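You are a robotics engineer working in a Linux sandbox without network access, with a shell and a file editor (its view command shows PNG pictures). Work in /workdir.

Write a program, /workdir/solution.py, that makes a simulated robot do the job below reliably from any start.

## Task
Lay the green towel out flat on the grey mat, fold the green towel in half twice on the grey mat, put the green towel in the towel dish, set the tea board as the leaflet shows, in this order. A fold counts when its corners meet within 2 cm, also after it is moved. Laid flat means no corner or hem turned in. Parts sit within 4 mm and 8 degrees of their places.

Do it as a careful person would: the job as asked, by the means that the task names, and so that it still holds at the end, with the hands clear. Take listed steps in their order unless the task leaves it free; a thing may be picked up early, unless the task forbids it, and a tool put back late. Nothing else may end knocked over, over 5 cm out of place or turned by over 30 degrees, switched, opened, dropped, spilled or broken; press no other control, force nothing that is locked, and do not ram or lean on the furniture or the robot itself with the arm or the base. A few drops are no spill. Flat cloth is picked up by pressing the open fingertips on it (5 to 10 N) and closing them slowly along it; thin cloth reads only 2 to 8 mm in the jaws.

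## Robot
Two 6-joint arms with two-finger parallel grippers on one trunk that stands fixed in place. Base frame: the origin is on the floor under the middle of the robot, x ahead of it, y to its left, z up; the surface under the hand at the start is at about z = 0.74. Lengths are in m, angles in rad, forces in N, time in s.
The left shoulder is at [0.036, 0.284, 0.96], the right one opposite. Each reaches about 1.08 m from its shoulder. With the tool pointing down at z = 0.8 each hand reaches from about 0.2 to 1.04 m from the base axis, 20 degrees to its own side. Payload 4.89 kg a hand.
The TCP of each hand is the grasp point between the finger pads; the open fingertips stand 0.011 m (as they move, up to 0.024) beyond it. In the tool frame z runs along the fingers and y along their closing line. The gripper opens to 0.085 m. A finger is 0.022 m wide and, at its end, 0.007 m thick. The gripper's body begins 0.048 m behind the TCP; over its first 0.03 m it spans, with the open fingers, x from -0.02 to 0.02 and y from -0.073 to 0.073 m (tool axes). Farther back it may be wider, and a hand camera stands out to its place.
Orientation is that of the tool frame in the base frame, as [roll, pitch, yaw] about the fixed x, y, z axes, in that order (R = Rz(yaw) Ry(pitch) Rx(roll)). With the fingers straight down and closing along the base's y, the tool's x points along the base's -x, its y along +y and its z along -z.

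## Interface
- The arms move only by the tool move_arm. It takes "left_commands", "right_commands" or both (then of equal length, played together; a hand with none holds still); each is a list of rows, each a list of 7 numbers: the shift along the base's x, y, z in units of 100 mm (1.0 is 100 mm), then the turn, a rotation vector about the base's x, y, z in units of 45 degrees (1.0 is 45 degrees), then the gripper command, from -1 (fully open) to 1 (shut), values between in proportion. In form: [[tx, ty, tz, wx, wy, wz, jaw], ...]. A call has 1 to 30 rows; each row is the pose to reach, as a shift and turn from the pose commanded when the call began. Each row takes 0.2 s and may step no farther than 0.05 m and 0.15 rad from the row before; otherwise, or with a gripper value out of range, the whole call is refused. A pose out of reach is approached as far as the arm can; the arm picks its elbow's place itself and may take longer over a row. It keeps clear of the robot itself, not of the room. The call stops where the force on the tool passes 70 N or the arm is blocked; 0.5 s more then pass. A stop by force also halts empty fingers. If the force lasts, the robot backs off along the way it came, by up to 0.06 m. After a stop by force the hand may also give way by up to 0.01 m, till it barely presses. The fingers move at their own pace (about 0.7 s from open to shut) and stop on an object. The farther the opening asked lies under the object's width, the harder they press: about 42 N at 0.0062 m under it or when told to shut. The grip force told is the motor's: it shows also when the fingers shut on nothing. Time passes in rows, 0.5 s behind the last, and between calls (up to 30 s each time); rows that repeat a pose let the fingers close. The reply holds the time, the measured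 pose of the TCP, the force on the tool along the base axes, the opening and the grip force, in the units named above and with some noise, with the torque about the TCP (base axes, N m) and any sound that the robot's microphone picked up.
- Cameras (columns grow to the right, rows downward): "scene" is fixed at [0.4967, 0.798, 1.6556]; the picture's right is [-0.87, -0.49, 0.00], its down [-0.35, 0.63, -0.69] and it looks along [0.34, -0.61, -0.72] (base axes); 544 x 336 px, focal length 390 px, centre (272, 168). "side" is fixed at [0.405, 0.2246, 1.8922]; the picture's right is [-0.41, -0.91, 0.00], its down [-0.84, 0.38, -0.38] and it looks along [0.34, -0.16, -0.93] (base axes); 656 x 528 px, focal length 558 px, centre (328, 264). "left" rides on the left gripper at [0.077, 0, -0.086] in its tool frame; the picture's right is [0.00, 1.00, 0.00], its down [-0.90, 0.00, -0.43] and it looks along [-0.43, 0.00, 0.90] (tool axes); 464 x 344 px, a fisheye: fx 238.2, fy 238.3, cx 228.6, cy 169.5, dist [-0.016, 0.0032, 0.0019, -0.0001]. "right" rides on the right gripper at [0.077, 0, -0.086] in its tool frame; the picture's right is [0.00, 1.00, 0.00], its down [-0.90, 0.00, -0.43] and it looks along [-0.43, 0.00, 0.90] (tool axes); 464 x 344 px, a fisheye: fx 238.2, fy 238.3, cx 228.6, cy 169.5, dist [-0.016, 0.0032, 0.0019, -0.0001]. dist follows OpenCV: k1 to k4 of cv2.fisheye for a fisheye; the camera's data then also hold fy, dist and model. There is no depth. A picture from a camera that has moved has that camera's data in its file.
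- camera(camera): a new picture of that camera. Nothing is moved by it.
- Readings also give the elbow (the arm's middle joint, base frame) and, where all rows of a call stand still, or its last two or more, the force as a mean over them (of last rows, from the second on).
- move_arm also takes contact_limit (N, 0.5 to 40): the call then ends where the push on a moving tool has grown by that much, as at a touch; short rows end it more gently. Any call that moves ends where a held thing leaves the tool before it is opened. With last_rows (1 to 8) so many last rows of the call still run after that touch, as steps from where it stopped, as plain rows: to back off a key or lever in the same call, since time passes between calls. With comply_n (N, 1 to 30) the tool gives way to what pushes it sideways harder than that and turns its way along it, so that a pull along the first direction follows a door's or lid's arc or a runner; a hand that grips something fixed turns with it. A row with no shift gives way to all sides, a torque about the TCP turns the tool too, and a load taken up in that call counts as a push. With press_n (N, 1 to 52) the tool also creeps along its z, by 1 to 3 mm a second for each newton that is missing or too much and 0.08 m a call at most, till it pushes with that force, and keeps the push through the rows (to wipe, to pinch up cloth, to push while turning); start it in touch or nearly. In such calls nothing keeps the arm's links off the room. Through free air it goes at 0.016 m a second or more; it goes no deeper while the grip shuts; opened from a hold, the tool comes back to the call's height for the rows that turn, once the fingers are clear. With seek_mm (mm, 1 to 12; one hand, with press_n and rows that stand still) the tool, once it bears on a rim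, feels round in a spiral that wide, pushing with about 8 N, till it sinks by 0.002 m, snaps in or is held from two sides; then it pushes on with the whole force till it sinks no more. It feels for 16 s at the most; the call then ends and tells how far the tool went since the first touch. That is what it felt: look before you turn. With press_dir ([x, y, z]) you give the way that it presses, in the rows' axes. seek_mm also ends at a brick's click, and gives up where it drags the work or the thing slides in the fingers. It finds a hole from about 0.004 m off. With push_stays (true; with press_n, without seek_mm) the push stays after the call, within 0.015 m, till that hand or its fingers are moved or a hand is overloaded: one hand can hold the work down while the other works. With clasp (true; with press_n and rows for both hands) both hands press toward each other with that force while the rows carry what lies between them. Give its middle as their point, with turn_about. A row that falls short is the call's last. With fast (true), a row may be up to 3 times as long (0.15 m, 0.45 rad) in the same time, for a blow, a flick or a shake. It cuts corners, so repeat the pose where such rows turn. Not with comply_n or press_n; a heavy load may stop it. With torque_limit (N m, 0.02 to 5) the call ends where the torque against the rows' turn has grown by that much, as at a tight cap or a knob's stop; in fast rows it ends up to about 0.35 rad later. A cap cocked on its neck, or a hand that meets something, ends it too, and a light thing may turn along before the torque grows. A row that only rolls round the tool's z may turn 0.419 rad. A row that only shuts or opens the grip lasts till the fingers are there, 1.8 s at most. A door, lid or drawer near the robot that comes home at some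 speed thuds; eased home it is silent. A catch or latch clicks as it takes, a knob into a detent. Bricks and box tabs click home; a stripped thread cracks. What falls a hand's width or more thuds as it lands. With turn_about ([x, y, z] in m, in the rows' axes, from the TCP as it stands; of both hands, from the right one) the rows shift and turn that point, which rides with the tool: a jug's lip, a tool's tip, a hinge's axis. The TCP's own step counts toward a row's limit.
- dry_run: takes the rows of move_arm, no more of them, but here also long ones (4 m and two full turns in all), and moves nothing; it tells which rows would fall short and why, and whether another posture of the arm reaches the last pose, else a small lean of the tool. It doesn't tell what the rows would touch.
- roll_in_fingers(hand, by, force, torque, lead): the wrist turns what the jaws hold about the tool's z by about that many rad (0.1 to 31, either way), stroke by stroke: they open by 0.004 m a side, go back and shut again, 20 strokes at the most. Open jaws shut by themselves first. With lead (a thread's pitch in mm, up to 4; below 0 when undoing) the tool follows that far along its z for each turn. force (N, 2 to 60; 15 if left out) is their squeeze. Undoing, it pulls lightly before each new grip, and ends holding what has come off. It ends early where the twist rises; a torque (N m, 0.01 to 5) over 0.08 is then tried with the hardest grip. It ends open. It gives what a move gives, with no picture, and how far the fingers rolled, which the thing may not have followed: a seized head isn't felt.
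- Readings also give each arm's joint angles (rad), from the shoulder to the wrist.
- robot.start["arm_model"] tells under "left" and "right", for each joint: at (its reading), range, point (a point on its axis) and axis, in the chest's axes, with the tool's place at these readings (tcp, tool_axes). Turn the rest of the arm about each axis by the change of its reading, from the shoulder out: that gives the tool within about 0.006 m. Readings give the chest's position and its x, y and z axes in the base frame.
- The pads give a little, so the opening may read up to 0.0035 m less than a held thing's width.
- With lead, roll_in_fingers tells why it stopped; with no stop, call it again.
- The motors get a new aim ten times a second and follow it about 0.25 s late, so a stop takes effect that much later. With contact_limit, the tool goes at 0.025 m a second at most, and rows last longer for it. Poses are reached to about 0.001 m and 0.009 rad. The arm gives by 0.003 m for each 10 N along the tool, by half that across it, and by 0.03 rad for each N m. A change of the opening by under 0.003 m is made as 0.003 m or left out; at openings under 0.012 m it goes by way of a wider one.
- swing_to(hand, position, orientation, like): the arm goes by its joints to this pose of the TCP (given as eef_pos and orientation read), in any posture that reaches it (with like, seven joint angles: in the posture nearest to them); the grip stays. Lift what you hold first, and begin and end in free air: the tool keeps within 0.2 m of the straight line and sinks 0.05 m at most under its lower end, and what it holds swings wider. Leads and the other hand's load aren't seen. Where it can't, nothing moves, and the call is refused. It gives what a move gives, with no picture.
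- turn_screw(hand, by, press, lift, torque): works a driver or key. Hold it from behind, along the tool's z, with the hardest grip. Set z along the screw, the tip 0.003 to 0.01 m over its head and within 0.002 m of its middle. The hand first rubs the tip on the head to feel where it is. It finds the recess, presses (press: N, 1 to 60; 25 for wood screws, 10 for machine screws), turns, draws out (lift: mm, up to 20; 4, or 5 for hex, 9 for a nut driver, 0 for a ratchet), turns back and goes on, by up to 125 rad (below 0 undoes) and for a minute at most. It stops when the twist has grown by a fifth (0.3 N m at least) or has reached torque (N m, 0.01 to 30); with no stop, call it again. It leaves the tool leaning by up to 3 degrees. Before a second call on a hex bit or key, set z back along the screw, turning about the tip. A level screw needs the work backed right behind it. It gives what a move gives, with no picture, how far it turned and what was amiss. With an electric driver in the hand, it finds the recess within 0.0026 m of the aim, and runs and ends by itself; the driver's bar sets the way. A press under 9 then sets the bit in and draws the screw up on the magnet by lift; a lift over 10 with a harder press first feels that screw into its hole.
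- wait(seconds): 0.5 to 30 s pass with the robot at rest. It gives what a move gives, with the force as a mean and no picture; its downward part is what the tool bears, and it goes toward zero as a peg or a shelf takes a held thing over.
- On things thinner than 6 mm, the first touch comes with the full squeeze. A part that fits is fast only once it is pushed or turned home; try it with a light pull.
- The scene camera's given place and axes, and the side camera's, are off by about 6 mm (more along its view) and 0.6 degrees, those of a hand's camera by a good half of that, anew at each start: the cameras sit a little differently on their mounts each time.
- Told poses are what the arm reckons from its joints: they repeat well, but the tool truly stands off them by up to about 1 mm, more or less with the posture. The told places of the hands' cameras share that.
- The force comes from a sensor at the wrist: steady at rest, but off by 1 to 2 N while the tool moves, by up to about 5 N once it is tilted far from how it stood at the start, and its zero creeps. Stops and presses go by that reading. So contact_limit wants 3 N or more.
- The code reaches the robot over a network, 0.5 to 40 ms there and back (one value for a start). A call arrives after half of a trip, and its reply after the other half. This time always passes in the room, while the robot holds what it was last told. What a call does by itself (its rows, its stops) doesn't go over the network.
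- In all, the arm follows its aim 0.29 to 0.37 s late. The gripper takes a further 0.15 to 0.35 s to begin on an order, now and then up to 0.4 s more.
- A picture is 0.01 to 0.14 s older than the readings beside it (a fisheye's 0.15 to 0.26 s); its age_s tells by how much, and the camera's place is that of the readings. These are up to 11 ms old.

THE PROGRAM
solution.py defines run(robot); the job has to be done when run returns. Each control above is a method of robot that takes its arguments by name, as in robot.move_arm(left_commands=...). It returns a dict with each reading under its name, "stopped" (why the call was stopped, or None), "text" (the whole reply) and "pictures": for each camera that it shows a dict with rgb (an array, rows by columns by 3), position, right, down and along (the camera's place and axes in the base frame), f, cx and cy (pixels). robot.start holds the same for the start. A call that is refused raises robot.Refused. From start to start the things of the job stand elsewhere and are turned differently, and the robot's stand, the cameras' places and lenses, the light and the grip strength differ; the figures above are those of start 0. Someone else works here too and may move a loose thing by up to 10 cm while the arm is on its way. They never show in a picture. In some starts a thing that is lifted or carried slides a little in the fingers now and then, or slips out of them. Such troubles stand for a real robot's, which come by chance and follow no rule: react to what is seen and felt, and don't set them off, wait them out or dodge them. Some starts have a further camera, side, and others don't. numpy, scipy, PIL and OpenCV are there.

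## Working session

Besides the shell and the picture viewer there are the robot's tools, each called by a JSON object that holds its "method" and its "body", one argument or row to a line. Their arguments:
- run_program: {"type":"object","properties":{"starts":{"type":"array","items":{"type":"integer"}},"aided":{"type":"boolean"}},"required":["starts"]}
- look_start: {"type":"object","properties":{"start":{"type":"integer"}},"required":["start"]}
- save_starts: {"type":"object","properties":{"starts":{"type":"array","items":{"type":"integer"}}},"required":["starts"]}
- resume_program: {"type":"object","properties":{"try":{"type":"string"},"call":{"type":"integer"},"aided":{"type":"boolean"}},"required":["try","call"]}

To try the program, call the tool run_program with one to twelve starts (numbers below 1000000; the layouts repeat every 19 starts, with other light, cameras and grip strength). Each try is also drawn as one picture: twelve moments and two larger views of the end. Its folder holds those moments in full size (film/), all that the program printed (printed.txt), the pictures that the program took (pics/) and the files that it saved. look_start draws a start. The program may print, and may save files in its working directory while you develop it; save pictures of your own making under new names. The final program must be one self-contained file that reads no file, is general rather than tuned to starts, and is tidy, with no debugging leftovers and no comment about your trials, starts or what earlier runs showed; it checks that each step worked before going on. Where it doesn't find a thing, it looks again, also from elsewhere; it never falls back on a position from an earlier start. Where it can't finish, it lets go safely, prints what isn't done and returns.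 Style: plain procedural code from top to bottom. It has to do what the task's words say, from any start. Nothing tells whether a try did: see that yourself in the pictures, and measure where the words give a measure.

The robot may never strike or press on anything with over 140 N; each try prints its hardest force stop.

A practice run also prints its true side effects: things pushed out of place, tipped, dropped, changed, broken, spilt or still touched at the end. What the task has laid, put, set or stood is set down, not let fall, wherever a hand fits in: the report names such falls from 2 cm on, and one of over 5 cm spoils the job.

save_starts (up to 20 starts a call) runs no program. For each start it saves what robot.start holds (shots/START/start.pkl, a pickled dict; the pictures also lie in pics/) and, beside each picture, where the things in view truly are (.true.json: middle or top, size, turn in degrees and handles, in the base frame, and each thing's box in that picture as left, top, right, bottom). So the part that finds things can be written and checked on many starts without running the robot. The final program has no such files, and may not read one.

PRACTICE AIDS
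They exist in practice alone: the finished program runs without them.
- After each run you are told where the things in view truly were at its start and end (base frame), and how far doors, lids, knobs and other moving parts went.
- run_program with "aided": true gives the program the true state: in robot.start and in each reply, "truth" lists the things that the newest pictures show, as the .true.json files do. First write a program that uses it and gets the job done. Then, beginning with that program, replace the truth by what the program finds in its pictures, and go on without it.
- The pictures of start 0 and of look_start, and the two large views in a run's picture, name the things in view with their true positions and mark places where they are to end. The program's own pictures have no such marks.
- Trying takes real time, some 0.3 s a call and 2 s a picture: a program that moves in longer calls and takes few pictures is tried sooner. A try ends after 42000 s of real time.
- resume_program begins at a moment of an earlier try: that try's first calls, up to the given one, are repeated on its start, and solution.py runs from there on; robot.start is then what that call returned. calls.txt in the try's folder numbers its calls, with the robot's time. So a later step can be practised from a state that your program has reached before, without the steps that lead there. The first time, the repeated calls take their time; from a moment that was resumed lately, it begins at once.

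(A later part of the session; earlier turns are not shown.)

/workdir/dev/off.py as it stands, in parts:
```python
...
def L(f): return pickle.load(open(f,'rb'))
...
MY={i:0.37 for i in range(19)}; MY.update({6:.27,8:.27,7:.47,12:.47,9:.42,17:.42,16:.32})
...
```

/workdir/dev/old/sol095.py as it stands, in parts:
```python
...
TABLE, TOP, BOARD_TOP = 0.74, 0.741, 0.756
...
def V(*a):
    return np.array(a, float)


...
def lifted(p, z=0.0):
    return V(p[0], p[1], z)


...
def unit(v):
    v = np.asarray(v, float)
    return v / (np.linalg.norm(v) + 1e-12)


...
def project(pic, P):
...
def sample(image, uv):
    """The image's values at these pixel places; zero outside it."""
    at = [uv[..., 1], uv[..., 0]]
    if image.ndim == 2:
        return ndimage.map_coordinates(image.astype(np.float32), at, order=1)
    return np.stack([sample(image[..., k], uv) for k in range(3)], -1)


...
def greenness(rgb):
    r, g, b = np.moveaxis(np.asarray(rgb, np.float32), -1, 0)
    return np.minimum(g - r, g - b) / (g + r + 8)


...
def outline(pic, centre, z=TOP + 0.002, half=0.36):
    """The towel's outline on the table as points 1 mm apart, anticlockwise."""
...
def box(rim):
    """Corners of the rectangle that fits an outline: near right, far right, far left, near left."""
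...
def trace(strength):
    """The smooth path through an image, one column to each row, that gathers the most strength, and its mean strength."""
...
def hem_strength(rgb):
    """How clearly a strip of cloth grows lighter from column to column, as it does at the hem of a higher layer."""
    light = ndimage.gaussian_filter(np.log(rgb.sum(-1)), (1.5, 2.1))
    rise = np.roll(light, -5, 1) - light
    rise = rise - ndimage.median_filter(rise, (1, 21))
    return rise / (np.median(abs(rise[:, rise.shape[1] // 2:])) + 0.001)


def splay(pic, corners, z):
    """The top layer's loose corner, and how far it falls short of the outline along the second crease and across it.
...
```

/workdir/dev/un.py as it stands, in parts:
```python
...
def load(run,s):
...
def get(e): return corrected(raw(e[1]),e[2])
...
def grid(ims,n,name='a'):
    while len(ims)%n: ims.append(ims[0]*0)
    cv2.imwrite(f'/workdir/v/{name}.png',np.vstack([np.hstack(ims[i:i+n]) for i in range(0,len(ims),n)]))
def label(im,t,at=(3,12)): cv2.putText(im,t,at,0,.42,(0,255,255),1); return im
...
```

```bash
cd /workdir; cat dev/f5.py
```

```text
def folded(rim, least, most, bluntness):
    """The corners of the towel's outline. If its layers lie on each other, they are sharp and the two sides within these bounds."""
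    if rim is None:
        raise Trouble("the towel is not where it was laid")
    corners, sides, blunt = measure(rim)
    log("FOLDED", sides.round(3), "blunt %.3f" % blunt, corners.mean(0).round(3))
    if (sides < least).any() or (sides > most).any() or blunt > bluntness:
        raise Trouble("the corners of the folded towel do not meet")
    return corners


def fold_one(corners):
    """Both hands lift the towel by its middle line and lay it down doubled, with the crease toward the robot."""
    ends = {"right": (corners[0] + corners[1]) / 2, "left": (corners[2] + corners[3]) / 2}
    across, least = unit(ends["left"] - ends["right"]), {"left": 0.0, "right": 0.55}
    ends = {h: ends[h] + 0.016 * k * across for h, k in zip(HANDS, (-1, 1))}
    for attempt in range(3):
        pinch({h: grip(h, ends[h], np.cross(across, UP), angle(-across), least[h], 0.012) for h in HANDS if not holds(h)}, 0.04, 7 + attempt, 0.012)
        if all(map(holds, HANDS)):
            break
    else:
        raise Trouble("the towel's middle line could not be pinched")
    half = np.linalg.norm(ends["left"] - ends["right"]) / 2

    def both(way, opening=0.0):
        return {h: [tips(h, V(S["mat"][0] + x, S["lane"] + k * half, TOP + z), -np.pi / 2, opening, least=least[h]) for x, z in way]
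                for h, k in zip(HANDS, (1, -1))}

    move(**both([(-0.038, 0.12), (0.0, 0.175), (0.035, 0.17)]), step=0.03, hold=4)
    snap("left", "hung")
    move(**both([(0.035, 0.152), (0.015, 0.138), (-0.06, 0.13), (-0.115, 0.075), (-0.16, 0.025), (-0.178, 0.008)]), step=0.025, hold=1)
    snap("left", "placed")
    move(**both([(-0.178, 0.009)], 0.02), hold=3)
    move(**both([(-0.19, 0.012)], 0.04), hold=2)
    snap("left", "opened")
    withdraw()


def bare_margin(corners):
    """The upper layer is drawn toward the crease until a strip of the lower one is bare. Gives the middle of the lower hem."""
    across = unit(corners[3] + corners[2] - corners[1] - corners[0])
    ahead = np.cross(across, UP)
    hem, crease = (corners[1] + corners[2]) / 2, (corners[0] + corners[3]) / 2
    for attempt in range(4):
        view = turn(UP, angle(ahead) + 0.6) @ tool(np.pi, 0.45, np.pi)
        go("left", above("left", 0.84), (lifted(hem, TOP + 0.08) - 0.02 * ahead, view, 0.085), (lifted(hem, TOP + 0.04) - 0.02 * ahead,), hold=2)
        end, bare = hem_lines(shot("left", "margin"), hem, ahead)
        hem = hem + end * ahead
        if bare > 0.016:
            break
        if bare > 0.008 - 0.0002 * attempt:
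            return hem
        go("left", above("left", 0.84))
        stroke = min(bare - 0.0115, -0.0055)
        for side in (1, -1) if attempt < 2 else (0,):
            tug(crease + 0.028 * ahead + 0.1 * side * across, stroke * (ahead - 0.2 * side * across), force=7 + attempt, opening=0.07)
    raise Trouble("the lower layer's hem could not be bared")


def pinch_middle(corners, hem):
    """The right hand pinches the middle of the crease, the left one both hems, standing on the lower. Gives the place between them."""
    across = unit(corners[3] + corners[2] - corners[1] - corners[0])
    ahead = np.cross(across, UP)
    R, steep = (tool(angle(ahead), lean, angle(ahead)) for lean in (-0.5, -0.25))
    go("left", resting(lifted(hem, TOP + 0.14) + 0.02 * ahead, steep, 0.085), resting(lifted(hem, TOP + 0.03), R, 0.085), hold=2)
    hem, crease = hem + (hem_lines(shot("left", "hem"), hem, ahead)[0] - 0.0015) * ahead, (corners[0] + corners[3]) / 2 + 0.011 * ahead
    go("left", (lifted(hem, TOP + 0.14) + 0.02 * ahead + 0.03 * across, steep, 0.04))
    job = grip("right", crease, across, angle(ahead), spare=0.014)
    go("right", resting(lifted(crease, TOP + 0.075) - 0.03 * ahead - 0.1 * across, job[2], 0.04))
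    stand({"right": job}, 0.04, height=0.05)
    for hands in (HANDS, ["left"], ["left"], ["left"]):
        stand({"left": (hem, across, R)}, 0.04)
        move(**{h: (None,) for h in hands}, hold=2, **pressing(7))
        snap("left", "stood")
        gather(hands, 0.04, lift=0.006)
        snap("left", "ridge")
        if holds("left"):
            break
        hem = hem - 0.0015 * ahead
    if not all(map(holds, HANDS)):
        raise Trouble("the folded towel's middle line could not be pinched")
    return (hem + crease) / 2, angle(ahead)


def fold_two(middle, yaw):
    """Moving as one, the hands lift the towel, turn it by a quarter and draw it over the table's edge, which combs its layers together."""
    held = {h: pose(h) for h in HANDS}

    def both(way, opening=0.0):
        return {h: [(lifted(place, z) + turn(UP, t * (np.pi / 2 - yaw)) @ (p - middle), turn(UP, t * (np.pi - angle(R[:, 1]))) @ R, opening)
                    for place, z, t in way] for h, (p, R) in held.items()}

    def at(*way):
        return [(V(S["mat"][0] + x, S["edge"] + 0.085, 0), z, 1) for x, z in way]

    goal, brink = at((-0.13, 0))[0][0], S["front"] - S["mat"][0]
    move(**both([(middle + (goal - middle) * shift, z, t) for shift, z, t in
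                 ((0, 0.024, 0), (0.15, 0.065, 0), (0.8, 0.115, 0.15), (1, 0.165, 0.4), (1, 0.17, 0.7), (1, 0.17, 1))]), step=0.03, spin=0.1)
    if not all(map(holds, HANDS)):
        raise Trouble("the towel slipped out of the fingers")
    move(**both(at((brink - 0.051, 0.165), (brink - 0.061, 0.095))), step=0.04, hold=2)
    snap("left", "hung"); log("BITE", width("left"), width("right"))
    move(**both(at((brink + 0.049, 0.09), (-0.115, 0.05), (-0.065, 0.012), (-0.05, 0.002))), step=0.025, hold=1)
    snap("left", "placed")
    move(**both(at((-0.04, 0.004)), 0.024), hold=4)
    withdraw()


def locate_dish():
    """The dish's middle and its axes, as the left hand sees them."""
    for x, y, z in ((0, -0.3, 0.28), (-0.05, -0.25, 0.35), (-0.05, -0.1, 0.4)):
        go("left", (on_mat(x, y, z), tool(0, 0.3, -0.2), 0.085), hold=2)
        found = find_dish(shot("left", "dishlook"), on_mat(x + 0.05, y))
        if found:
            S["dish"] = found[0], turn(UP, found[1])
            return
    raise Trouble("the towel dish was not found")


def carry(corners):
    """The left hand gathers the closed corner of the folded towel and draws it over the rim into the dish, all layers trailing."""
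    inward = unit(corners[3] - corners[1])
    for attempt in range(3):
        start = corners[1] + (0.017 + 0.007 * attempt) * inward
        pinch({"left": grip("left", start, np.cross(UP, inward), angle(inward))}, 0.072, lift=0.004)
        snap("left", "gathered")
        if width("left") > 0.003 - 0.001 * attempt:
            break
        go("left", (None, None, 0.04), hold=3)
    else:
        raise Trouble("the folded towel could not be pinched")
    dish, frame = S["dish"]
    goal, yaw = dish + frame @ [0.058, -0.069, 0] + 0.004 * attempt * inward, angle(frame @ [-1, 1, 0])
    bow = goal + flat(yaw) * np.linalg.norm(goal - start) / 2
    way = [tips("left", lifted((1 - t) ** 2 * start + 2 * t * (1 - t) * bow + t ** 2 * goal, TOP + z), yaw, level=0.75, spare=0.008)
           for t, z in ((0.04, 0.03), (0.12, 0.05), (0.45, 0.055), (0.8, 0.04), (0.92, 0.025), (1, 0.009))]
    for w in way[:3], way[3:]:
        go("left", *w, step=0.012, hold=1)
        snap("left", "carried")
    go("left", (None, None, 0.035), hold=4)
    withdraw(["left"])
    go("left", (lifted(dish, 0.94) + [-0.04, 0.04, 0], tool(0, 0.35, -0.3), 0.085), hold=2)
    corners = folded(outline(shot("left", "dish"), dish, TOP + 0.008, 0.2), (0.149, 0.143), (0.171, 0.1615), 0.02)
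    if abs((corners - dish) @ frame).max() > DISH / 2 + 0.005:
        raise Trouble("the towel does not lie inside the dish")
    # Corners that lean on the wall look farther apart than they are.
    leaning = abs((corners[3] - dish) @ frame).max() > DISH / 2 - 0.007
    match_corners(corners, TOP + 0.007, 0.017 if leaning else 0.011, "cornerdish")


def loose_corners(corners, z, name):
    """What a close look shows of the folded towel's loose corners, and the shading of its middle."""
    out = unit(corners[3] - corners[1])
    go("left", above("left", 0.86))
    for lean, back in ((0.3, 0.052), (0.22, 0.066)):
        place, R = corners[3] - back * out, turn(UP, angle(out)) @ tool(np.pi, lean, np.pi)
        go("left", (lifted(place, TOP + 0.1), R, 0.085), (lifted(place, TOP + 0.055),), hold=3)
        pic = shot("left", name)
        seen = splay(pic, corners, z)
        log("   probe", name, corners.round(4).tolist())
        log("SPLAY", seen and seen[1:])
        if seen:
            return (*seen, np.log(cv2.GaussianBlur(plan_view(pic, corners.mean(0), 0.06, z), (0, 0), 4).sum(-1) + 10))
    raise Trouble("the loose corners of the folded towel were not seen")


def match_corners(corners, z, slack, name):
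    """Light strokes along the second crease draw the top layer's loose corner toward those below it, until they are seen to meet."""
    before = None
    for attempt in range(3):
        top, along, across, shading = loose_corners(corners, z, name)
        log("   change", attempt and (shading - before).std())
        if attempt and (shading - before).std() > 0.12:
            raise Trouble("a layer of the folded towel has been turned back")
        if across < 0.0115 and along < min(slack + 0.0025 * attempt, 0.017):
            return
        if across > 0.0115 or attempt == 2:
            break
        before = shading
        tug(top + 0.025 * unit(corners[1] - corners[3]), unit(corners[3] - corners[0]) * min(along - 0.004, 0.012), z=z + 0.002)
    raise Trouble("the loose corners of the folded towel do not meet")


def quartered():
    """The corners of the towel that lies folded twice on the mat. It is wider than long if a hidden layer falls short."""
    corners = folded(survey("two"), (0.155, 0.15), (0.1672, 0.1645), 0.021)
    if np.linalg.norm(corners[3] - corners[0]) > np.linalg.norm(corners[1] - corners[0]) + 0.0012:
        raise Trouble("the layers of the folded towel have shifted")
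    match_corners(corners, TOP + 0.002, 0.016, "cornermat")
    go("left", above("left", 0.86))
    return corners


def put_towel_away():
    """Lays the towel out, folds it twice and puts it in the dish."""
    pick_up()
    take_diagonal()
    lay_triangle()
    take_apex()
    lay_sheet()
    walk_on()
    fold_one(smooth())
    hem = bare_margin(folded(survey("one"), (0.1515, 0.31), (0.166, 0.3235), 0.0135))
    fold_two(*pinch_middle(box(survey("staggered")), hem))
    locate_dish()
    carry(quartered())
```

```bash
cd /workdir; cat dev/main.py; grep -n "^def " dev/fl.py; sed -n '/^def stroke/,$p' dev/fl.py; cat dev/un.py; cat /tmp/w5.py /tmp/w3.py
```

```text
def persist(job, recover, tries, *args):
    """Does a job; whenever it goes wrong, the hands are made free and it is done over."""
    for attempt in range(1, tries + 1):
        try:
            return job(*args)
        except (Trouble, ValueError, IndexError) as trouble:
            log("TROUBLE", trouble); say("trouble")
            print(f"{job.__name__}, attempt {attempt}: {trouble}")
            if recover:
                persist(recover, None, 3)
    raise Trouble(f"{job.__name__} failed {tries} times")


def release():
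    """Both grippers open where they are."""
    S["laden"] = False
    move(**{h: (None, None, min(0.085, width(h) + 0.02)) for h in HANDS}, hold=3)


def run(robot):
    begin(robot)
    undone = ["laying out, folding and putting away the towel", "setting the tea board"]
    try:
        persist(locate_mat, None, 3)
        persist(put_towel_away, put_down, 16)
        undone.pop(0)
        set_board()
        undone.pop(0)
    except Trouble as trouble:
        log("GAVE UP", trouble)
        print("Stopped:", trouble)
        with contextlib.suppress(Trouble):
            release()
    snap("right", "end"); say("end")
    print("Not done: " + "; ".join(undone) if undone else "The towel lies folded in its dish and the tea board is set.")
3:def on_mat(x, y, z=0.0):
8:def survey(name=""):
18:def parking(h):
23:def locate_mat():
56:def pressing(force):
60:def stand(jobs, opening, force=7, height=0.08):
84:def gather(hands, opening, force=7, lift=0.03):
92:def pinch(jobs, opening, force=7, lift=0.03):
97:def grip(h, middle, out, yaw, least=0.0, spare=0.02):
107:def holds(h):
111:def over_heap(h, place):
125:def lift_heap(h):
149:def pick_up():
165:def withdraw(hands=HANDS):
173:def put_down():
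196:def catch_lowest(h, head, lean):
231:def hang_from_left():
239:def pass_over(keeper):
256:def take_diagonal():
268:def cloth_frame(along, normal, bend):
274:def lay_triangle():
300:def take_apex():
317:def lay_sheet():
350:def far_corners(rim, least):
358:def walk_on():
373:def smooth():
405:def unroll(edge, out, strokes):
412:def tug(start, way, force=4, opening=0.0, z=TOP):
421:def measure(rim):
"""Loads an unaided try's pictures, calibrates, names them and splits them into attempts."""
exec(open('/workdir/dev/off.py').read())
import re, os
log=lambda *a:None
def raw(f):
    p=json.load(open(f[:-4]+'.json')); p['rgb']=cv2.imread(f)[...,::-1].copy(); p['position']=np.array(p['position']); return p
def load(run,s):
    d=f'/workdir/runs/{run}_start{s}'; my=MY[s%19]
    fs=sorted(glob.glob(d+'/pics/*.png'),key=lambda f:int(os.path.basename(f).split('_')[0])); fs=[f for f in fs if '/000_' not in f]
    if not os.path.exists(d+'/fix.pk'):
        P=[raw(f) for f in fs[:8]]; l,m,y=calibrate(P[:5],V(.81,my,0),0.0,.05); pickle.dump({'left':l,'right':calibrate(P[5:],m,y,.002)[0]},open(d+'/fix.pk','wb'))
    fix=L(d+'/fix.pk'); A=[]; prev=''
    for f in fs[(9 if int(run)>=90 else 8):]:
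        j=json.load(open(f[:-4]+'.json')); x,y,z=j['position']; al=j['along']; h='left' if 'left' in f else 'right'
        if abs(al[2])<0.3: n='hang'
        elif h=='left' and abs(x-.617)<.012 and abs(al[2]+.855)<.015: n='survey'
        elif h=='left' and z<.83: n='margin'
        elif h=='left' and al[2]<-.99: n='hem'
        elif h=='left' and z<.87: n='cornerdish' if prev in('dish','cornerdish') else 'cornermat'
        elif h=='left' and prev=='hem' and abs(z-1.08)<.02: n='dishlook'
        elif h=='left' and prev=='cornermat' and z<1.02: n='dish'
        else: n='heap'
        if n=='heap' and prev!='heap': A.append([])
        A[-1].append((n,f,fix[h])); prev=n
    return A
def get(e): return corrected(raw(e[1]),e[2])
def tile(e,my,W=190):
    p=get(e); n=e[0]
    if n=='survey': im=topview(p,.54,1.0,my-.26,my+.2,.0012)
    elif n=='dish': im=topview(p,.745,1.025,my-.483,my-.203,.0009,.752)
    else: im=bgr(p)[:,60:404]
    return cv2.resize(np.clip(255*(im/255.)**.7,0,255).astype(np.uint8),(W,W),interpolation=cv2.INTER_AREA)
def grid(ims,n,name='a'):
    while len(ims)%n: ims.append(ims[0]*0)
    cv2.imwrite(f'/workdir/v/{name}.png',np.vstack([np.hstack(ims[i:i+n]) for i in range(0,len(ims),n)]))
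def label(im,t,at=(3,12)): cv2.putText(im,t,at,0,.42,(0,255,255),1); return im
def call(e):
    d=os.path.dirname(os.path.dirname(e[1])); fs=sorted([f for f in glob.glob(d+'/pics/*.png') if '/000_' not in f],key=lambda f:int(os.path.basename(f).split('_')[0]))
    return [int(l.split()[0]) for l in open(d+'/calls.txt') if 'camera' in l][fs.index(e[1])]
exec(open('/workdir/dev/un.py').read()); exec(open('/workdir/dev/old/sol092.py').read())
D=[]
for d in sorted(glob.glob('/workdir/runs/09[02]_*')):
    run,s=d[14:17],int(d.split('start')[1]); my=MY[s%19]
    for k,a in enumerate(load(run,s)):
        c=None
        for i,e in enumerate(a):
            try:
                if e[0]=='survey': last=e
                if e[0]=='dish': c=box(outline(get(e),V(.885,my-.343,0),TOP+.008,.2))
                if e[0]=='cornermat' and c is None: c=box(outline(get(last),V(.81,my,0)))
                if e[0][:6]=='corner' or e[0]=='dish': D.append((f'{s}:{k+1}',e,c,a[i-1][0]==e[0]))
            except Exception as x: print(s,k,x)
pickle.dump(D,open('/tmp/w5.pk','wb')); print(len(D))
exec(open('/workdir/dev/un.py').read())
exec(open('/workdir/solution.py').read())
run=sys.argv[1]; ims=[]
for s in map(int,sys.argv[2:]):
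    my=MY[s%19]
    for k,a in enumerate(load(run,s)):
        c=None
        for i,e in enumerate(a):
            if e[0]=='survey': last=e
            if e[0]=='dish': rim=outline(get(e),V(.885,my-.343,0),TOP+.008,.2); c,sd,bl=measure(rim); print(s,k+1,'dish',(sd*1000).round(1),round(bl*1000,1))
            if e[0]=='cornermat' and c is None: c,sd,bl=measure(outline(get(last),V(.81,my,0))); print(s,k+1,'mat',(sd*1000).round(1),round(bl*1000,1))
            if e[0][:6]=='corner':
                p=get(e); r=splay(p,c,TOP+(.002 if e[0]=='cornermat' else .007))
                im=bgr(p).copy()
                im=cv2.resize(np.clip(255*(im/255.)**.7,0,255).astype(np.uint8)[40:200,130:340],None,fx=1.48,fy=1.48,interpolation=cv2.INTER_CUBIC)
                if r: cv2.circle(im,tuple(((project(p,r[0])-[130,40])*1.48).astype(int).tolist()),3,(0,0,255),1)
                ims.append(label(im,f'{s}:{k+1} {e[0][6:]} '+('%.0f %.0f'%(r[1]*1000,r[2]*1000) if r else '-')))
grid(ims,5)
```

```bash
cd /workdir; sed -n 317,440p dev/fl.py; cat dev/judge.py; python3 dev/judge.py 095 2>&1 | tail -30; for d in runs/095_*; do echo $d; cat $d/printed.txt | cut -c1-90 | sed 's/put_towel_away, attempt//' | tr '\n' ';'; echo; done
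```

```text
def lay_sheet():
    """The towel, held by two neighbouring corners, is set down at its far hem and laid toward the robot.

    The held hem is let go beyond the table's edge, where it hangs out straight; the right hand waits till enough is seen to lie on the mat.
    """
    far = V(S["front"] + TOWEL - 0.044, S["lane"] - TOWEL / 2 + 0.03, TOP)

    def both(back, height, span):
        t = np.clip((0.3 - height) / 0.28, 0, 1)
        p = far + [-back, 0, height]
        return {"left": (p + [0, span, 0.004 * t], tool(np.pi / 2, 0.35 + 0.3 * t)),
                "right": (p + [0.01 * t, 0, 0], point(0.68, 1.3 - 0.6 * min(1, 1.3 * t), -2.05 + 0.45 * t))}

    def apart():
        return np.linalg.norm((pose("left")[0] - pose("right")[0])[:2])

    move(**{h: [above(h, 1.0), w] for h, w in both(0.05, 0.35, min(TOWEL - 0.06, apart())).items()})
    go("left", (pose("left")[0] + [0, 0.06, 0],), contact_limit=3.5, step=0.02); say("stretched")
    span = apart() - 0.006
    log("span", span, far)
    move(**both(0, 0.325, span), step=0.02, hold=7)
    snap("left", "sheet")
    way = [both(back, height, span) for back, height in ((0.005, 0.295), (0.11, 0.19), (0.21, 0.09), (0.275, 0.04), (0.318, 0.005))]
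    move(**{h: [w[h] for w in way] for h in HANDS}, step=0.025); say("laid")
    snap("left", "laid")
    for h in HANDS:
        if h == "right":
            far_corners(survey("spread"), 0.166)
        go(h, (None, None, 0.04), hold=4)
        go(h, (pose(h)[0] - 0.05 * pose(h)[1][:, 2],), step=0.015)
    go("right", (lifted(pose("right")[0], 0.84) - [0, 0.08, 0],), parking("right")[1])


def far_corners(rim, least):
    """The right and the left far corner of the towel, which has to lie spread out and at least that far on the table."""
    tops = extremes(rim)[1:3]
    if np.linalg.norm(tops[0] - tops[1]) < 0.8 * TOWEL or min(tops[:, 0].min() - 0.07, tops[:, 0].mean() - least) < S["front"]:
        raise Trouble("the towel did not come down spread out")
    return tops


def walk_on():
    """Tugs at the two far corners in turn draw the towel onto the mat."""
    goals = np.array([V(S["mat"][0] + 0.12, S["lane"] + side * TOWEL / 2, 0) for side in (-1, 1)])
    for _ in range(14):
        tops = far_corners(survey("walk"), 0.1)
        lag, drift = (goals - tops)[:, 0], (goals - tops)[:, 1].mean()
        k = lag.argmax()
        if lag[k] < 0.009:
            break
        stroke, side = min(lag[k] + 0.004, np.ptp(lag) + 0.032, 0.065), 2 * k - 1
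        way = V(stroke, side * 0.25 * stroke + np.clip(drift, -0.25 * stroke, 0.25 * stroke), 0)
        log("   walk", k, "lag %.3f %.3f" % tuple(lag), "hem %.3f" % np.linalg.norm(tops[0] - tops[1]), way.round(3))
        tug(tops[k] - [0.03, side * 0.043, 0], way, 11, 0.04)


def smooth():
    """Strokes of the fingertips unroll tips that are turned in and draw out what falls short of a square. Gives the towel's corners."""
    strokes = np.zeros(16, int)
    for attempt in range(9):
        rim = survey("smooth")
        corners, ends, places = box(rim), lost_tips(rim), shortfalls(rim)
        lost, short = V(*[gap for _, gap in ends]) - 0.003 * (strokes[::4] > 0), V(*[np.linalg.norm(way) for _, way in places])
        log("   smooth lost", (lost * 1000).round(), "short", (short * 1000).round().astype(int))
        if short.max() > 0.045 or abs(corners - S["mat"]).max() > MAT / 2 + 0.01:
            break
        if lost.max() > 0.0075:
            k = 4 * lost.argmax()
            out = unit(corners[k // 4] - corners.mean(0))
            tip, gap = ends[k // 4]
            edge = lifted(rim[np.argmin(3 * abs((rim - tip[:2]) @ np.cross(UP, out)[:2]) - rim @ out[:2])])
            way, under = max(gap, short[k]) * out, (strokes[k] + (k in (4, 8))) % 3
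        elif short.max() > 0.009 + 0.0003 * attempt:
            k = short.argmax()
            (edge, way), under = places[k], strokes[k] % 4 == 3
            out = unit(way) if k % 4 else unit(edge - corners.mean(0))
        else:
            log("FLAT", measure(rim)[1].round(3), "blunt %.3f" % measure(rim)[2], "strokes", attempt)
            return corners
        log("   stroke", k, under, (way * 1000).round())
        if under:
            unroll(edge, out, 1 + (np.linalg.norm(way) > 0.02))
        else:
            tug(edge - 0.012 * out, way + 0.003 * unit(way), 4 + 3 * min(2, strokes[k]))
        strokes[k] += 1
    raise Trouble("the towel does not lie flat on the mat")


def unroll(edge, out, strokes):
    """Inward strokes roll out what is turned under at that edge; an outward one draws the towel straight again."""
    for k in range(strokes):
        tug(edge - (0.008 + 0.013 * k) * out, -0.028 * out)
    tug(edge - (0.015 + 0.013 * strokes) * out, 0.028 * strokes * out, 5)


def tug(start, way, force=4, opening=0.0, z=TOP):
    """The left hand's fingertips press on the cloth, which lies on the height z, and slide it along."""
    R = upright("left", lifted(start + way * (way[0] > 0), z), 0.0, spare=0.02)
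    go("left", above("left", z + 0.05), *[resting(lifted(start, z + height), R, opening) for height in (0.07, 0.015)], hold=1)
    go("left", resting(lifted(start, z + 0.003), R, opening), step=0.008)
    go("left", (None,), hold=2, **pressing(force))
    go("left", (pose("left")[0] + way,), step=min(0.01, np.linalg.norm(way) / 2.9), hold=1, **pressing(force))


def measure(rim):
    """The corners of an outline's rectangle, its two sides, and how far the outline keeps from the worst corner."""
    corners = box(rim)
    return corners, np.linalg.norm(corners[[1, 3]] - corners[0], axis=1), max(np.linalg.norm(rim - c[:2], axis=1).min() for c in corners)
"""judge.py FILE: FILE holds lines 'start  <the run's line on the true end state>'"""
import sys,re,ast,numpy as np
def judge(s,l):
    c=np.array(ast.literal_eval(re.search(r'own corners (\[\[.*?\]\])',l)[1]))
    g=lambda n:[(np.array(ast.literal_eval(a)),float(b)) for a,b in re.findall(n+r' middle (\[.*?\]), turned (\S+)',l)]
    (b,y),=g('tea board'); a=np.radians(y); R=np.array([[np.cos(a),-np.sin(a)],[np.sin(a),np.cos(a)]])
    loc=lambda p:(p-b)[:2]@R*1000
    o='%s spread %2.0f'%(s,1000*np.linalg.norm(c[:,None]-c,axis=-1).max())
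    for n in('clay teapot','tea strainer','teapot lid'):
        (p,t),=g(n); o+=' | %s %4.1f %4.1f z%.0f'%(n[-3:],*(loc(p)-[0,35.5]),p[2]*1000)
        if n=='clay teapot': o+=' yaw%3.0f'%((t-y+180)%360-180)
    for (p,t),u in zip(sorted(g('tasting cup'),key=lambda x:loc(x[0])[0]),(-61,0,61)): o+=' | %4.1f %4.1f'%tuple(loc(p)-[u,-41])
    print(o)
if __name__=='__main__':
  for l in open(sys.argv[1]): judge(*l.split(' ',1))
Traceback (most recent call last):
  File "/workdir/dev/judge.py", line 15, in <module>
    for l in open(sys.argv[1]): judge(*l.split(' ',1))
             ~~~~^^^^^^^^^^^^^
FileNotFoundError: [Errno 2] No such file or directory: '095'
runs/095_start191
The towel lies folded in its dish and the tea board is set.;
runs/095_start192
 1: the corners of the folded towel do not meet; 2: both free corners were pinched at once; 3: the loose corners of the folded towel do not meet;The towel lies folded in its dish and the tea board is set.;
runs/095_start193
 1: the towel did not come down spread out; 2: the towel does not lie flat on the mat; 3: the towel does not lie flat on the mat; 4: the towel does not lie flat on the mat; 5: the towel does not lie flat on the mat; 6: both free corners were pinched at once; 7: a layer of the folded towel has been turned back; 8: the corners of the folded towel do not meet; 9: the loose corners of the folded towel do not meet; 10: both free corners were pinched at once;The towel lies folded in its dish and the tea board is set.;
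runs/095_start194
 1: the loose corners of the folded towel do not meet; 2: the towel does not lie inside the dish;set_part, attempt 1: the teapot does not sit in its place;set_part, attempt 1: the lid has been moved;set_part, attempt 1: the cup did not go into its place;The towel lies folded in its dish and the tea board is set.;
runs/095_start195
 1: the loose corners of the folded towel do not meet;The towel lies folded in its dish and the tea board is set.;
runs/095_start196
The towel lies folded in its dish and the tea board is set.;
runs/095_start197
 1: the towel's free corner could not be pinched;The towel lies folded in its dish and the tea board is set.;
runs/095_start198
 1: the towel does not lie flat on the mat; 2: the towel does not lie flat on the mat; 3: the towel does not lie flat on the mat;set_part, attempt 1: the teapot has been moved;The towel lies folded in its dish and the tea board is set.;
runs/095_start199
The towel lies folded in its dish and the tea board is set.;
runs/095_start200
 1: the towel does not lie flat on the mat;The towel lies folded in its dish and the tea board is set.;
runs/095_start201
The towel lies folded in its dish and the tea board is set.;
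runs/095_start202
 1: the corners of the folded towel do not meet; 2: the towel did not come down spread out; 3: a layer of the folded towel has been turned back; 4: the towel did not hang out by a corner; 5: the corners of the folded towel do not meet; 6: the towel did not come down spread out; 7: the loose corners of the folded towel do not meet; 8: the towel did not come down spread out; 9: the towel does not lie flat on the mat; 10: the towel does not lie flat on the mat; 11: both free corners were pinched at once; 12: the towel does not lie flat on the mat; 13: the towel does not lie flat on the mat; 14: the loose corners of the folded towel do not meet; 15: the towel slipped out of the fingers; 16: the corners of the folded towel do not meet;Stopped: put_towel_away failed 16 times;Not done: laying out, folding and putting away the towel; setting the tea board;
```

```bash
cd /workdir; cat /tmp/w8.py; nproc; ls runs | grep -E "^0(8[5-9]|9)" | cut -d_ -f1 | uniq -c
```

```text
exec(open('/workdir/dev/un.py').read()); exec(open('/workdir/dev/old/sol095.py').read())
ims=[]; W=260
def g(im): return cv2.resize(np.clip(255*(im/255.)**.7,0,255).astype(np.uint8),(W,W),interpolation=cv2.INTER_CUBIC)
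for rs in sys.argv[1:]:
    run,s=rs.split(':'); s=int(s); my=MY[s%19]; A=load(run,s)
    a=[x for x in A if any(e[0]=='dish' for e in x)][-1]
    names=[e[0] for e in a]; im=names.index('margin'); sv=[i for i,n in enumerate(names) if n=='survey']; before=[i for i in sv if i<im]
    rim=outline(get(a[before[-2]]),V(.81,my,0)); print(s,len(before),'lost',[round(x*1000,1) for _,x in lost_tips(rim)],'short',[round(np.linalg.norm(w)*1000) for _,w in shortfalls(rim)[::4]],[ (measure(outline(get(a[i]),V(.81,my,0)))[1]*1000).round(1).tolist() for i in (before[-1],sv[-1])])
    for i in (before[-2],before[-1],sv[-2]):
        p=get(a[i]); c=box(outline(p,V(.81,my,0))).mean(0); ims.append(label(g(topview(p,c[0]-.175,c[0]+.175,c[1]-.175,c[1]+.175)),rs))
    for e in ([e for e in a if e[0]=='cornermat'][0],[e for e in a if e[0]=='cornerdish'][0],[e for e in a if e[0]=='cornerdish'][-1]): ims.append(label(g(bgr(get(e))[50:190,160:300]),os.path.basename(e[1])))
grid(ims,6)
2
     12 085
     10 086
     12 087
     12 088
     12 089
     12 090
      8 091
     12 092
      1 093
      1 094
     12 095
```

```bash
cd /workdir; ls runs/095_start193 | head -20; grep -l "own corners" -r runs/095_start193 /tmp/*.txt 2>/dev/null | head
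cat > /tmp/x1.py <<'E'
exec(open('/workdir/dev/un.py').read()); exec(open('/workdir/dev/old/sol095.py').read())
D=[]
for d in sorted(glob.glob('/workdir/runs/'+sys.argv[1]+'_*')):
    run,s=d[14:17],int(d.split('start')[1]); my=MY[s%19]
    A=load(run,s)
    for k,a in enumerate(A):
        c=None
        for i,e in enumerate(a):
            try:
                if e[0]=='survey': last=e
                if e[0]=='dish': c=box(outline(get(e),V(.885,my-.343,0),TOP+.008,.2))
                if e[0]=='cornermat' and c is None: c=box(outline(get(last),V(.81,my,0)))
                if e[0][:6]=='corner' or e[0]=='dish': D.append((f'{s}:{k+1}',e,c,a[i-1][0]==e[0]))
            except Exception as x: print(s,k,x)
pickle.dump(D,open('/tmp/x1_%s.pk'%sys.argv[1],'wb')); print(len(D))
E
(time python3 /tmp/x1.py 095) 2>&1 | tail -5 & (python3 /tmp/x1.py 089 | tail -3); wait
```

```text
calls.txt
film
film.png
fix.pk
pics
printed.txt
solution.py
/tmp/e089.txt
75

real	0m11.493s
user	0m6.718s
sys	0m0.390s
165 2 unsupported operand type(s) for *: 'NoneType' and 'int'
166 2 unsupported operand type(s) for *: 'NoneType' and 'int'
92
```

```bash
cd /workdir; python3 dev/judge.py /tmp/e089.txt | cut -c1-14 | tr '\n' ';'; cat > /tmp/x2.py <<'E'
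exec(open('/workdir/dev/un.py').read()); exec(open('/workdir/dev/old/sol095.py').read())
D=L('/tmp/x1_089.pk')+L('/tmp/w5.pk')+L('/tmp/x1_095.pk')
fin={}
for n,e,c,ag in D:
    if e[0]=='cornerdish': fin[n.split(':')[0]]=(n,e,c,ag)
ims=[]
def frame(p,c,z):
    rim=outline(p,c[3],z,.12); a,b=unit(c[2]-c[3]),unit(c[0]-c[3]); return lifted(rim[np.argmin(rim@(a+b)[:2])],z),a,b
for s,(n,e,c,ag) in fin.items():
    p=get(e); tip,a,b=frame(p,c,TOP+.007)
    t=np.arange(-.022,.06,.0004)
    im=sample(p['rgb'],project(p,tip+t[:,None,None]*a+t[:,None]*b))[...,::-1]
    im=np.clip(255*(im/np.percentile(im[80:,80:],99)*.7)**.9,0,255).astype(np.uint8).copy()
    r=splay(p,c,TOP+.007)
    ims.append(label(im,n+('*' if ag else '')+' %.0f %.0f'%(r[1]*1000,r[2]*1000)))
grid(ims,8)
E
rm -f v/a.png; python3 /tmp/x2.py
```

```text
155 spread  9 ;163 spread 17 ;159 spread 13 ;156 spread  8 ;
```

View /workdir/v/a.png

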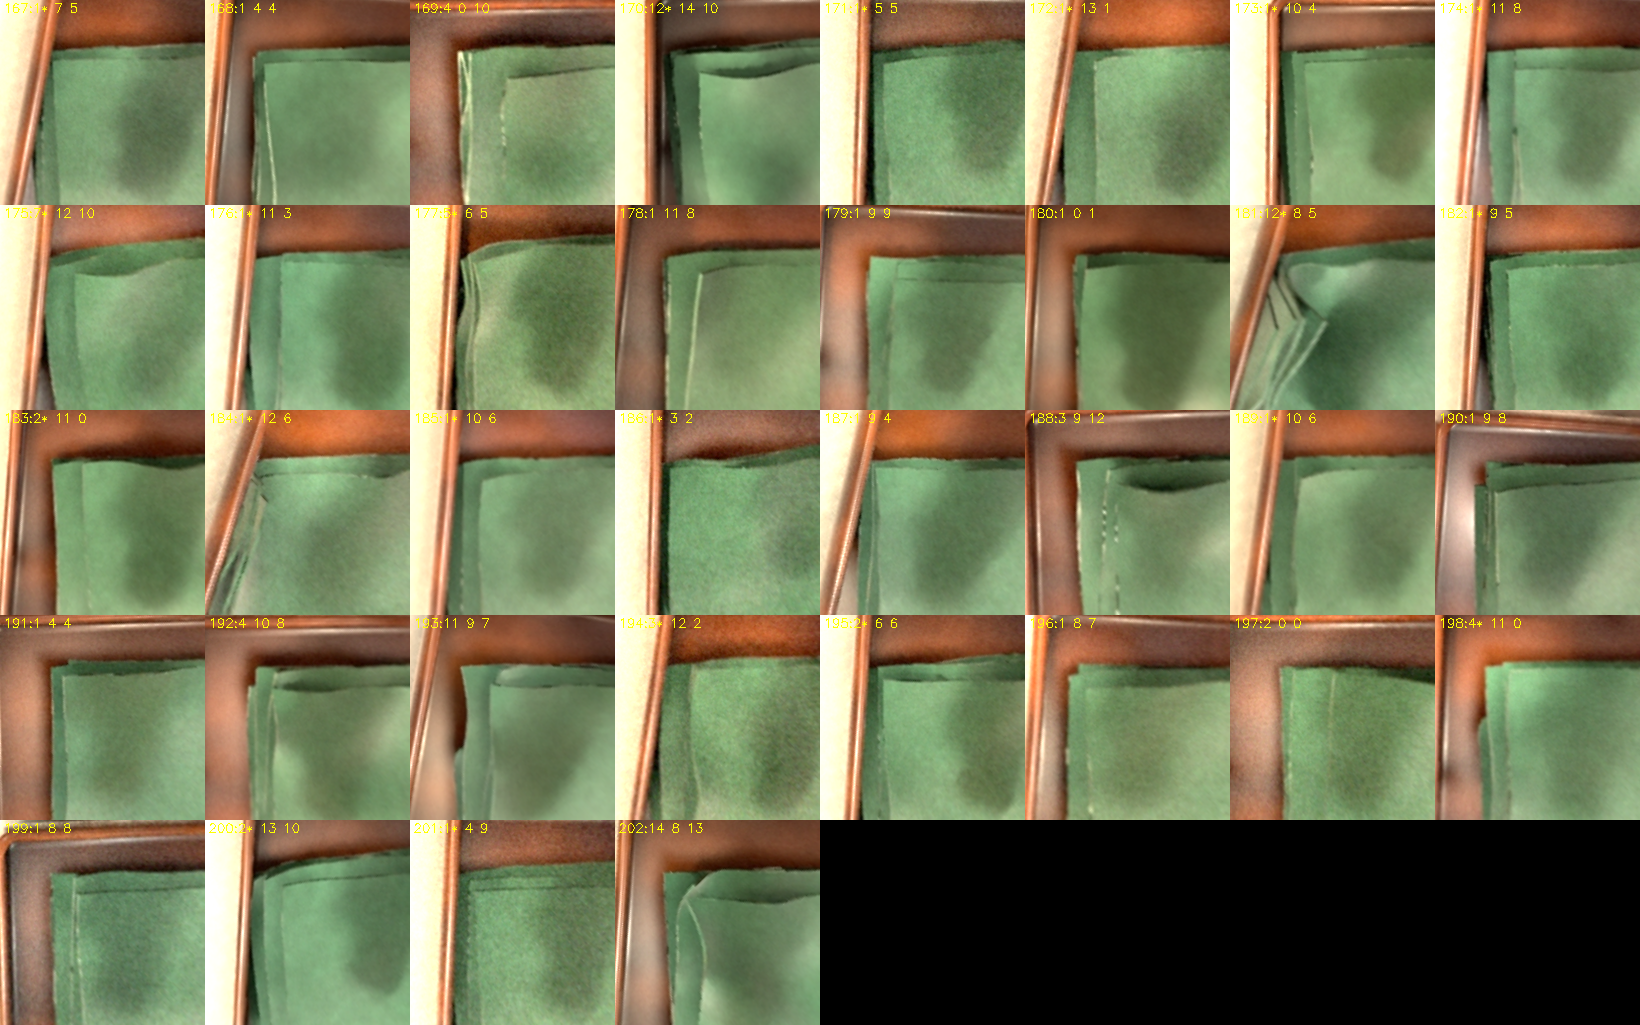

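```bash
cd /workdir; cat > /tmp/x3.py <<'E'
exec(open('/workdir/dev/un.py').read()); exec(open('/workdir/dev/old/sol095.py').read())
D=L('/tmp/w5.pk')+L('/tmp/x1_095.pk')
def frame(p,c,z):
    rim=outline(p,c[3],z,.12); a,b=unit(c[2]-c[3]),unit(c[0]-c[3]); return lifted(rim[np.argmin(rim@(a+b)[:2])],z),a,b
steps = np.arange(-0.022, 0.04, 0.0003)
O=[]
for n,e,c,ag in D:
    if e[0]=='dish': continue
    p=get(e); z=TOP+(.002 if e[0]=='cornermat' else .007)
    try: tip,a,b=frame(p,c,z)
    except Exception: continue
    O.append((n+e[0][6]+'*'*ag,[sample(p['rgb'],project(p,tip+np.arange(.007,.075,.001)[:,None,None]*s+steps[:,None]*i))+1 for s,i in((a,b),(b,a))],e,c))
pickle.dump(O,open('/tmp/x3.pk','wb'))
R=[]
for n,rg,e,c in O:
    o=[]
    for rgb in rg:
        green = ndimage.binary_opening(greenness(ndimage.gaussian_filter(rgb, (1.5, 2.2, 0))) > 0.015, np.ones((1, 7)))
        edge = steps[ndimage.median_filter((green | (steps > 0.03)).argmax(1), 5)]*1000
        d=edge[:-6]-edge[6:]; d=d-np.median(d); k=d[8:45].argmax()+8
        o+= [d[k],k+10]
    R.append((max(o[0],o[2]),n,o))
for m,n,o in sorted(R)[::-1][:32]: print(n,np.round(o,1))
print(len(R))
E
python3 /tmp/x3.py
```

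```text
193:11d [ 3.9 32.   0.3 50. ]
198:4d [ 3.3 20.   0.3 18. ]
198:4d* [ 3.  20.   0.3 22. ]
181:12d* [ 3.  29.   0.3 49. ]
194:1d* [ 2.4 27.   0.3 46. ]
177:5d [ 2.1 18.   0.6 38. ]
167:1d [ 1.8 18.   0.3 45. ]
184:1d [ 1.7 18.   0.3 18. ]
200:2d [ 0.3 36.   1.5 19. ]
170:12d [ 0.3 32.   1.5 53. ]
202:14m [ 0.6 54.   1.5 20. ]
193:11m [ 1.5 32.   0.6 47. ]
182:1d* [ 1.5 21.   0.3 48. ]
184:1d* [ 1.2 18.   0.3 18. ]
200:2d* [ 1.2 23.   0.3 18. ]
169:4d [ 1.2 26.   1.2 54. ]
202:14d [ 0.3 25.   1.2 18. ]
177:5d* [ 1.2 25.   0.9 41. ]
170:10m [ 0.6 42.   1.2 41. ]
194:3m [ 0.6 54.   1.2 18. ]
194:3d* [ 1.2 38.   0.9 18. ]
194:3d* [ 1.2 26.   1.2 21. ]
189:1d [ 1.2 18.   0.  18. ]
188:3d [ 0.3 18.   1.2 44. ]
187:1d [ 1.2 18.   0.3 43. ]
170:11d* [ 0.6 48.   1.2 43. ]
172:1d* [ 1.1 19.   0.  18. ]
167:1d* [ 1.1 27.   0.3 52. ]
184:1d* [ 0.9 49.   0.3 53. ]
189:1d* [ 0.9 45.   0.3 46. ]
175:7d* [ 0.9 18.   0.3 25. ]
195:2d* [ 0.3 19.   0.9 32. ]
155
```

```bash
cd /workdir; cat > /tmp/x4.py <<'E'
exec(open('/workdir/dev/un.py').read()); exec(open('/workdir/dev/old/sol095.py').read())
O=L('/tmp/x3.pk'); steps = np.arange(-0.022, 0.04, 0.0003)
R=[];Q=[]
for n,rg,e,c in O:
    for j,rgb in enumerate(rg):
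        green = ndimage.binary_opening(greenness(ndimage.gaussian_filter(rgb, (1.5, 2.2, 0))) > 0.015, np.ones((1, 7)))
        edge = hem = ndimage.median_filter((green | (steps > 0.03)).argmax(1), 5)
        d=(edge[:-4]-edge[4:])*.3; d=d-ndimage.median_filter(d,21); k=d[9:46].argmax()+9; Q.append((round(d[k],1),n,j,k+9))
        strength = np.clip(hem_strength(rgb), -2, 6) * (steps < 0.035)
        while True:
            st=strength * (np.arange(len(steps)) > hem[:, None] + 7)
            path, contrast = trace(st)
            if contrast < 4.1: break
            hem = np.array(path)
        p2,c2=trace(st[:36])
        R.append((round(c2,2),round(contrast,2),n,j,'was %.0f short %.0f full %.0f'%tuple(1000*(steps[np.max(x[:6])]-steps[edge[:16].min()]) for x in(hem,p2,path))))
for r in sorted(R)[::-1][:28]: print(*r)
print([r for r in R if r[2][:3]=='197'])
print([tuple(map(str,q)) for q in sorted(Q)[::-1][:14]])
E
python3 /tmp/x4.py
```

```text
5.28 4.07 175:7m* 0 was 0 short 18 full 18
5.03 2.89 180:1d 1 was 1 short 4 full 4
4.91 3.85 169:4d 0 was 0 short 16 full 16
4.88 4.1 181:12d* 0 was 5 short 8 full 4
4.35 2.93 188:3m 1 was 3 short 8 full 8
4.29 2.76 191:1d 1 was 4 short 6 full 6
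4.14 3.09 175:7m 1 was 4 short 8 full 8
4.12 2.79 181:3m 1 was 3 short 5 full 5
4.09 2.82 179:1m 0 was 4 short 33 full 33
4.08 3.68 202:3d* 0 was 1 short 4 full 4
4.0 3.05 170:12d* 1 was 10 short 17 full 17
3.97 2.56 175:7d 1 was 8 short 12 full 12
3.95 3.49 197:2d 0 was 0 short 18 full 18
3.92 2.5 170:12m 1 was 8 short 15 full 15
3.91 2.99 170:11d 1 was 8 short 15 full 15
3.88 2.73 202:3m 0 was 4 short 11 full 11
3.85 2.81 202:14m 0 was 18 short 21 full 21
3.83 3.94 194:2m 0 was 0 short 5 full 12
3.78 3.14 193:7m 0 was 30 short 32 full 32
3.77 2.65 198:4m 1 was 3 short 8 full 8
3.75 3.26 192:4m 1 was 7 short 13 full 13
3.74 2.55 173:1m 0 was 8 short 13 full 13
3.71 3.91 194:3d* 1 was 2 short 4 full 4
3.71 2.46 170:10m 1 was 18 short 21 full 21
3.61 3.14 188:3d 1 was 12 short 16 full 16
3.58 2.81 170:12d* 1 was 10 short 12 full 12
3.52 4.04 171:1m 0 was 1 short 3 full 13
3.5 2.42 194:3m 0 was 7 short 15 full 15
[(np.float64(1.25), np.float64(1.15), '197:2m', 0, 'was 20 short 34 full 25'), (np.float64(2.25), np.float64(3.2), '197:2m', 1, 'was 1 short 15 full 8'), (np.float64(1.15), np.float64(1.06), '197:2m*', 0, 'was 16 short 35 full 27'), (np.float64(2.25), np.float64(3.69), '197:2m*', 1, 'was 1 short 17 full 10'), (np.float64(3.95), np.float64(3.49), '197:2d', 0, 'was 0 short 18 full 18'), (np.float64(2.5), np.float64(3.62), '197:2d', 1, 'was 0 short 14 full 7')]
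[('2.4', '198:4d*', '0', '20'), ('2.4', '198:4d', '0', '21'), ('2.4', '193:11d', '0', '31'), ('2.1', '181:12d*', '0', '28'), ('0.9', '202:14m*', '1', '18'), ('0.9', '202:14m', '1', '18'), ('0.9', '202:14d', '1', '18'), ('0.9', '197:2d', '1', '23'), ('0.9', '194:3d*', '0', '39'), ('0.9', '184:1d*', '0', '18'), ('0.9', '182:1d*', '0', '22'), ('0.9', '177:5d', '0', '18'), ('0.9', '176:1d*', '0', '41'), ('0.9', '170:12d', '1', '52')]
```

```bash
cd /workdir; cat > /tmp/x5.py <<'E'
exec(open('/workdir/dev/un.py').read()); exec(open('/workdir/dev/old/sol095.py').read())
O=L('/tmp/x3.pk'); steps = np.arange(-0.022, 0.04, 0.0003)
R=[]
for n,rg,e,c in O:
    for j,rgb in enumerate(rg):
        green = ndimage.binary_opening(greenness(ndimage.gaussian_filter(rgb, (1.5, 2.2, 0))) > 0.015, np.ones((1, 7)))
        edge = hem = ndimage.median_filter((green | (steps > 0.03)).argmax(1), 5)
        strength = np.clip(hem_strength(rgb), -2, 6) * (steps < 0.035)
        while True:
            path, contrast = trace(strength * (np.arange(len(steps)) > hem[:, None] + 7))
            if contrast < 4.1: break
            hem = np.array(path)
        w,f=(1000*(steps[np.max(x[:6])]-steps[edge[:16].min()]) for x in(hem,path))
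        if contrast>2.9 and f>9.5:
            im=np.clip(255*(rgb[...,::-1]/np.percentile(rgb[:,90:],99)*.9)**1.4,0,255).astype(np.uint8)
            im=cv2.resize(im,(207,226),interpolation=cv2.INTER_CUBIC)
            for r in range(0,68,8): cv2.circle(im,(int(path[r]),int(r*3.33)),1,(0,0,255),-1); cv2.circle(im,(int(hem[r]),int(r*3.33)),1,(255,0,0),-1)
            R.append((contrast,label(label(im,'%s %d'%(n,j)),'c%.2f %.0f>%.0f'%(contrast,w,f),(3,26))))
R.sort(key=lambda x:-x[0]); print(len(R)); grid([r[1] for r in R[:28]],7)
E
rm -f v/a.png; python3 /tmp/x5.py
```

```text
20
```

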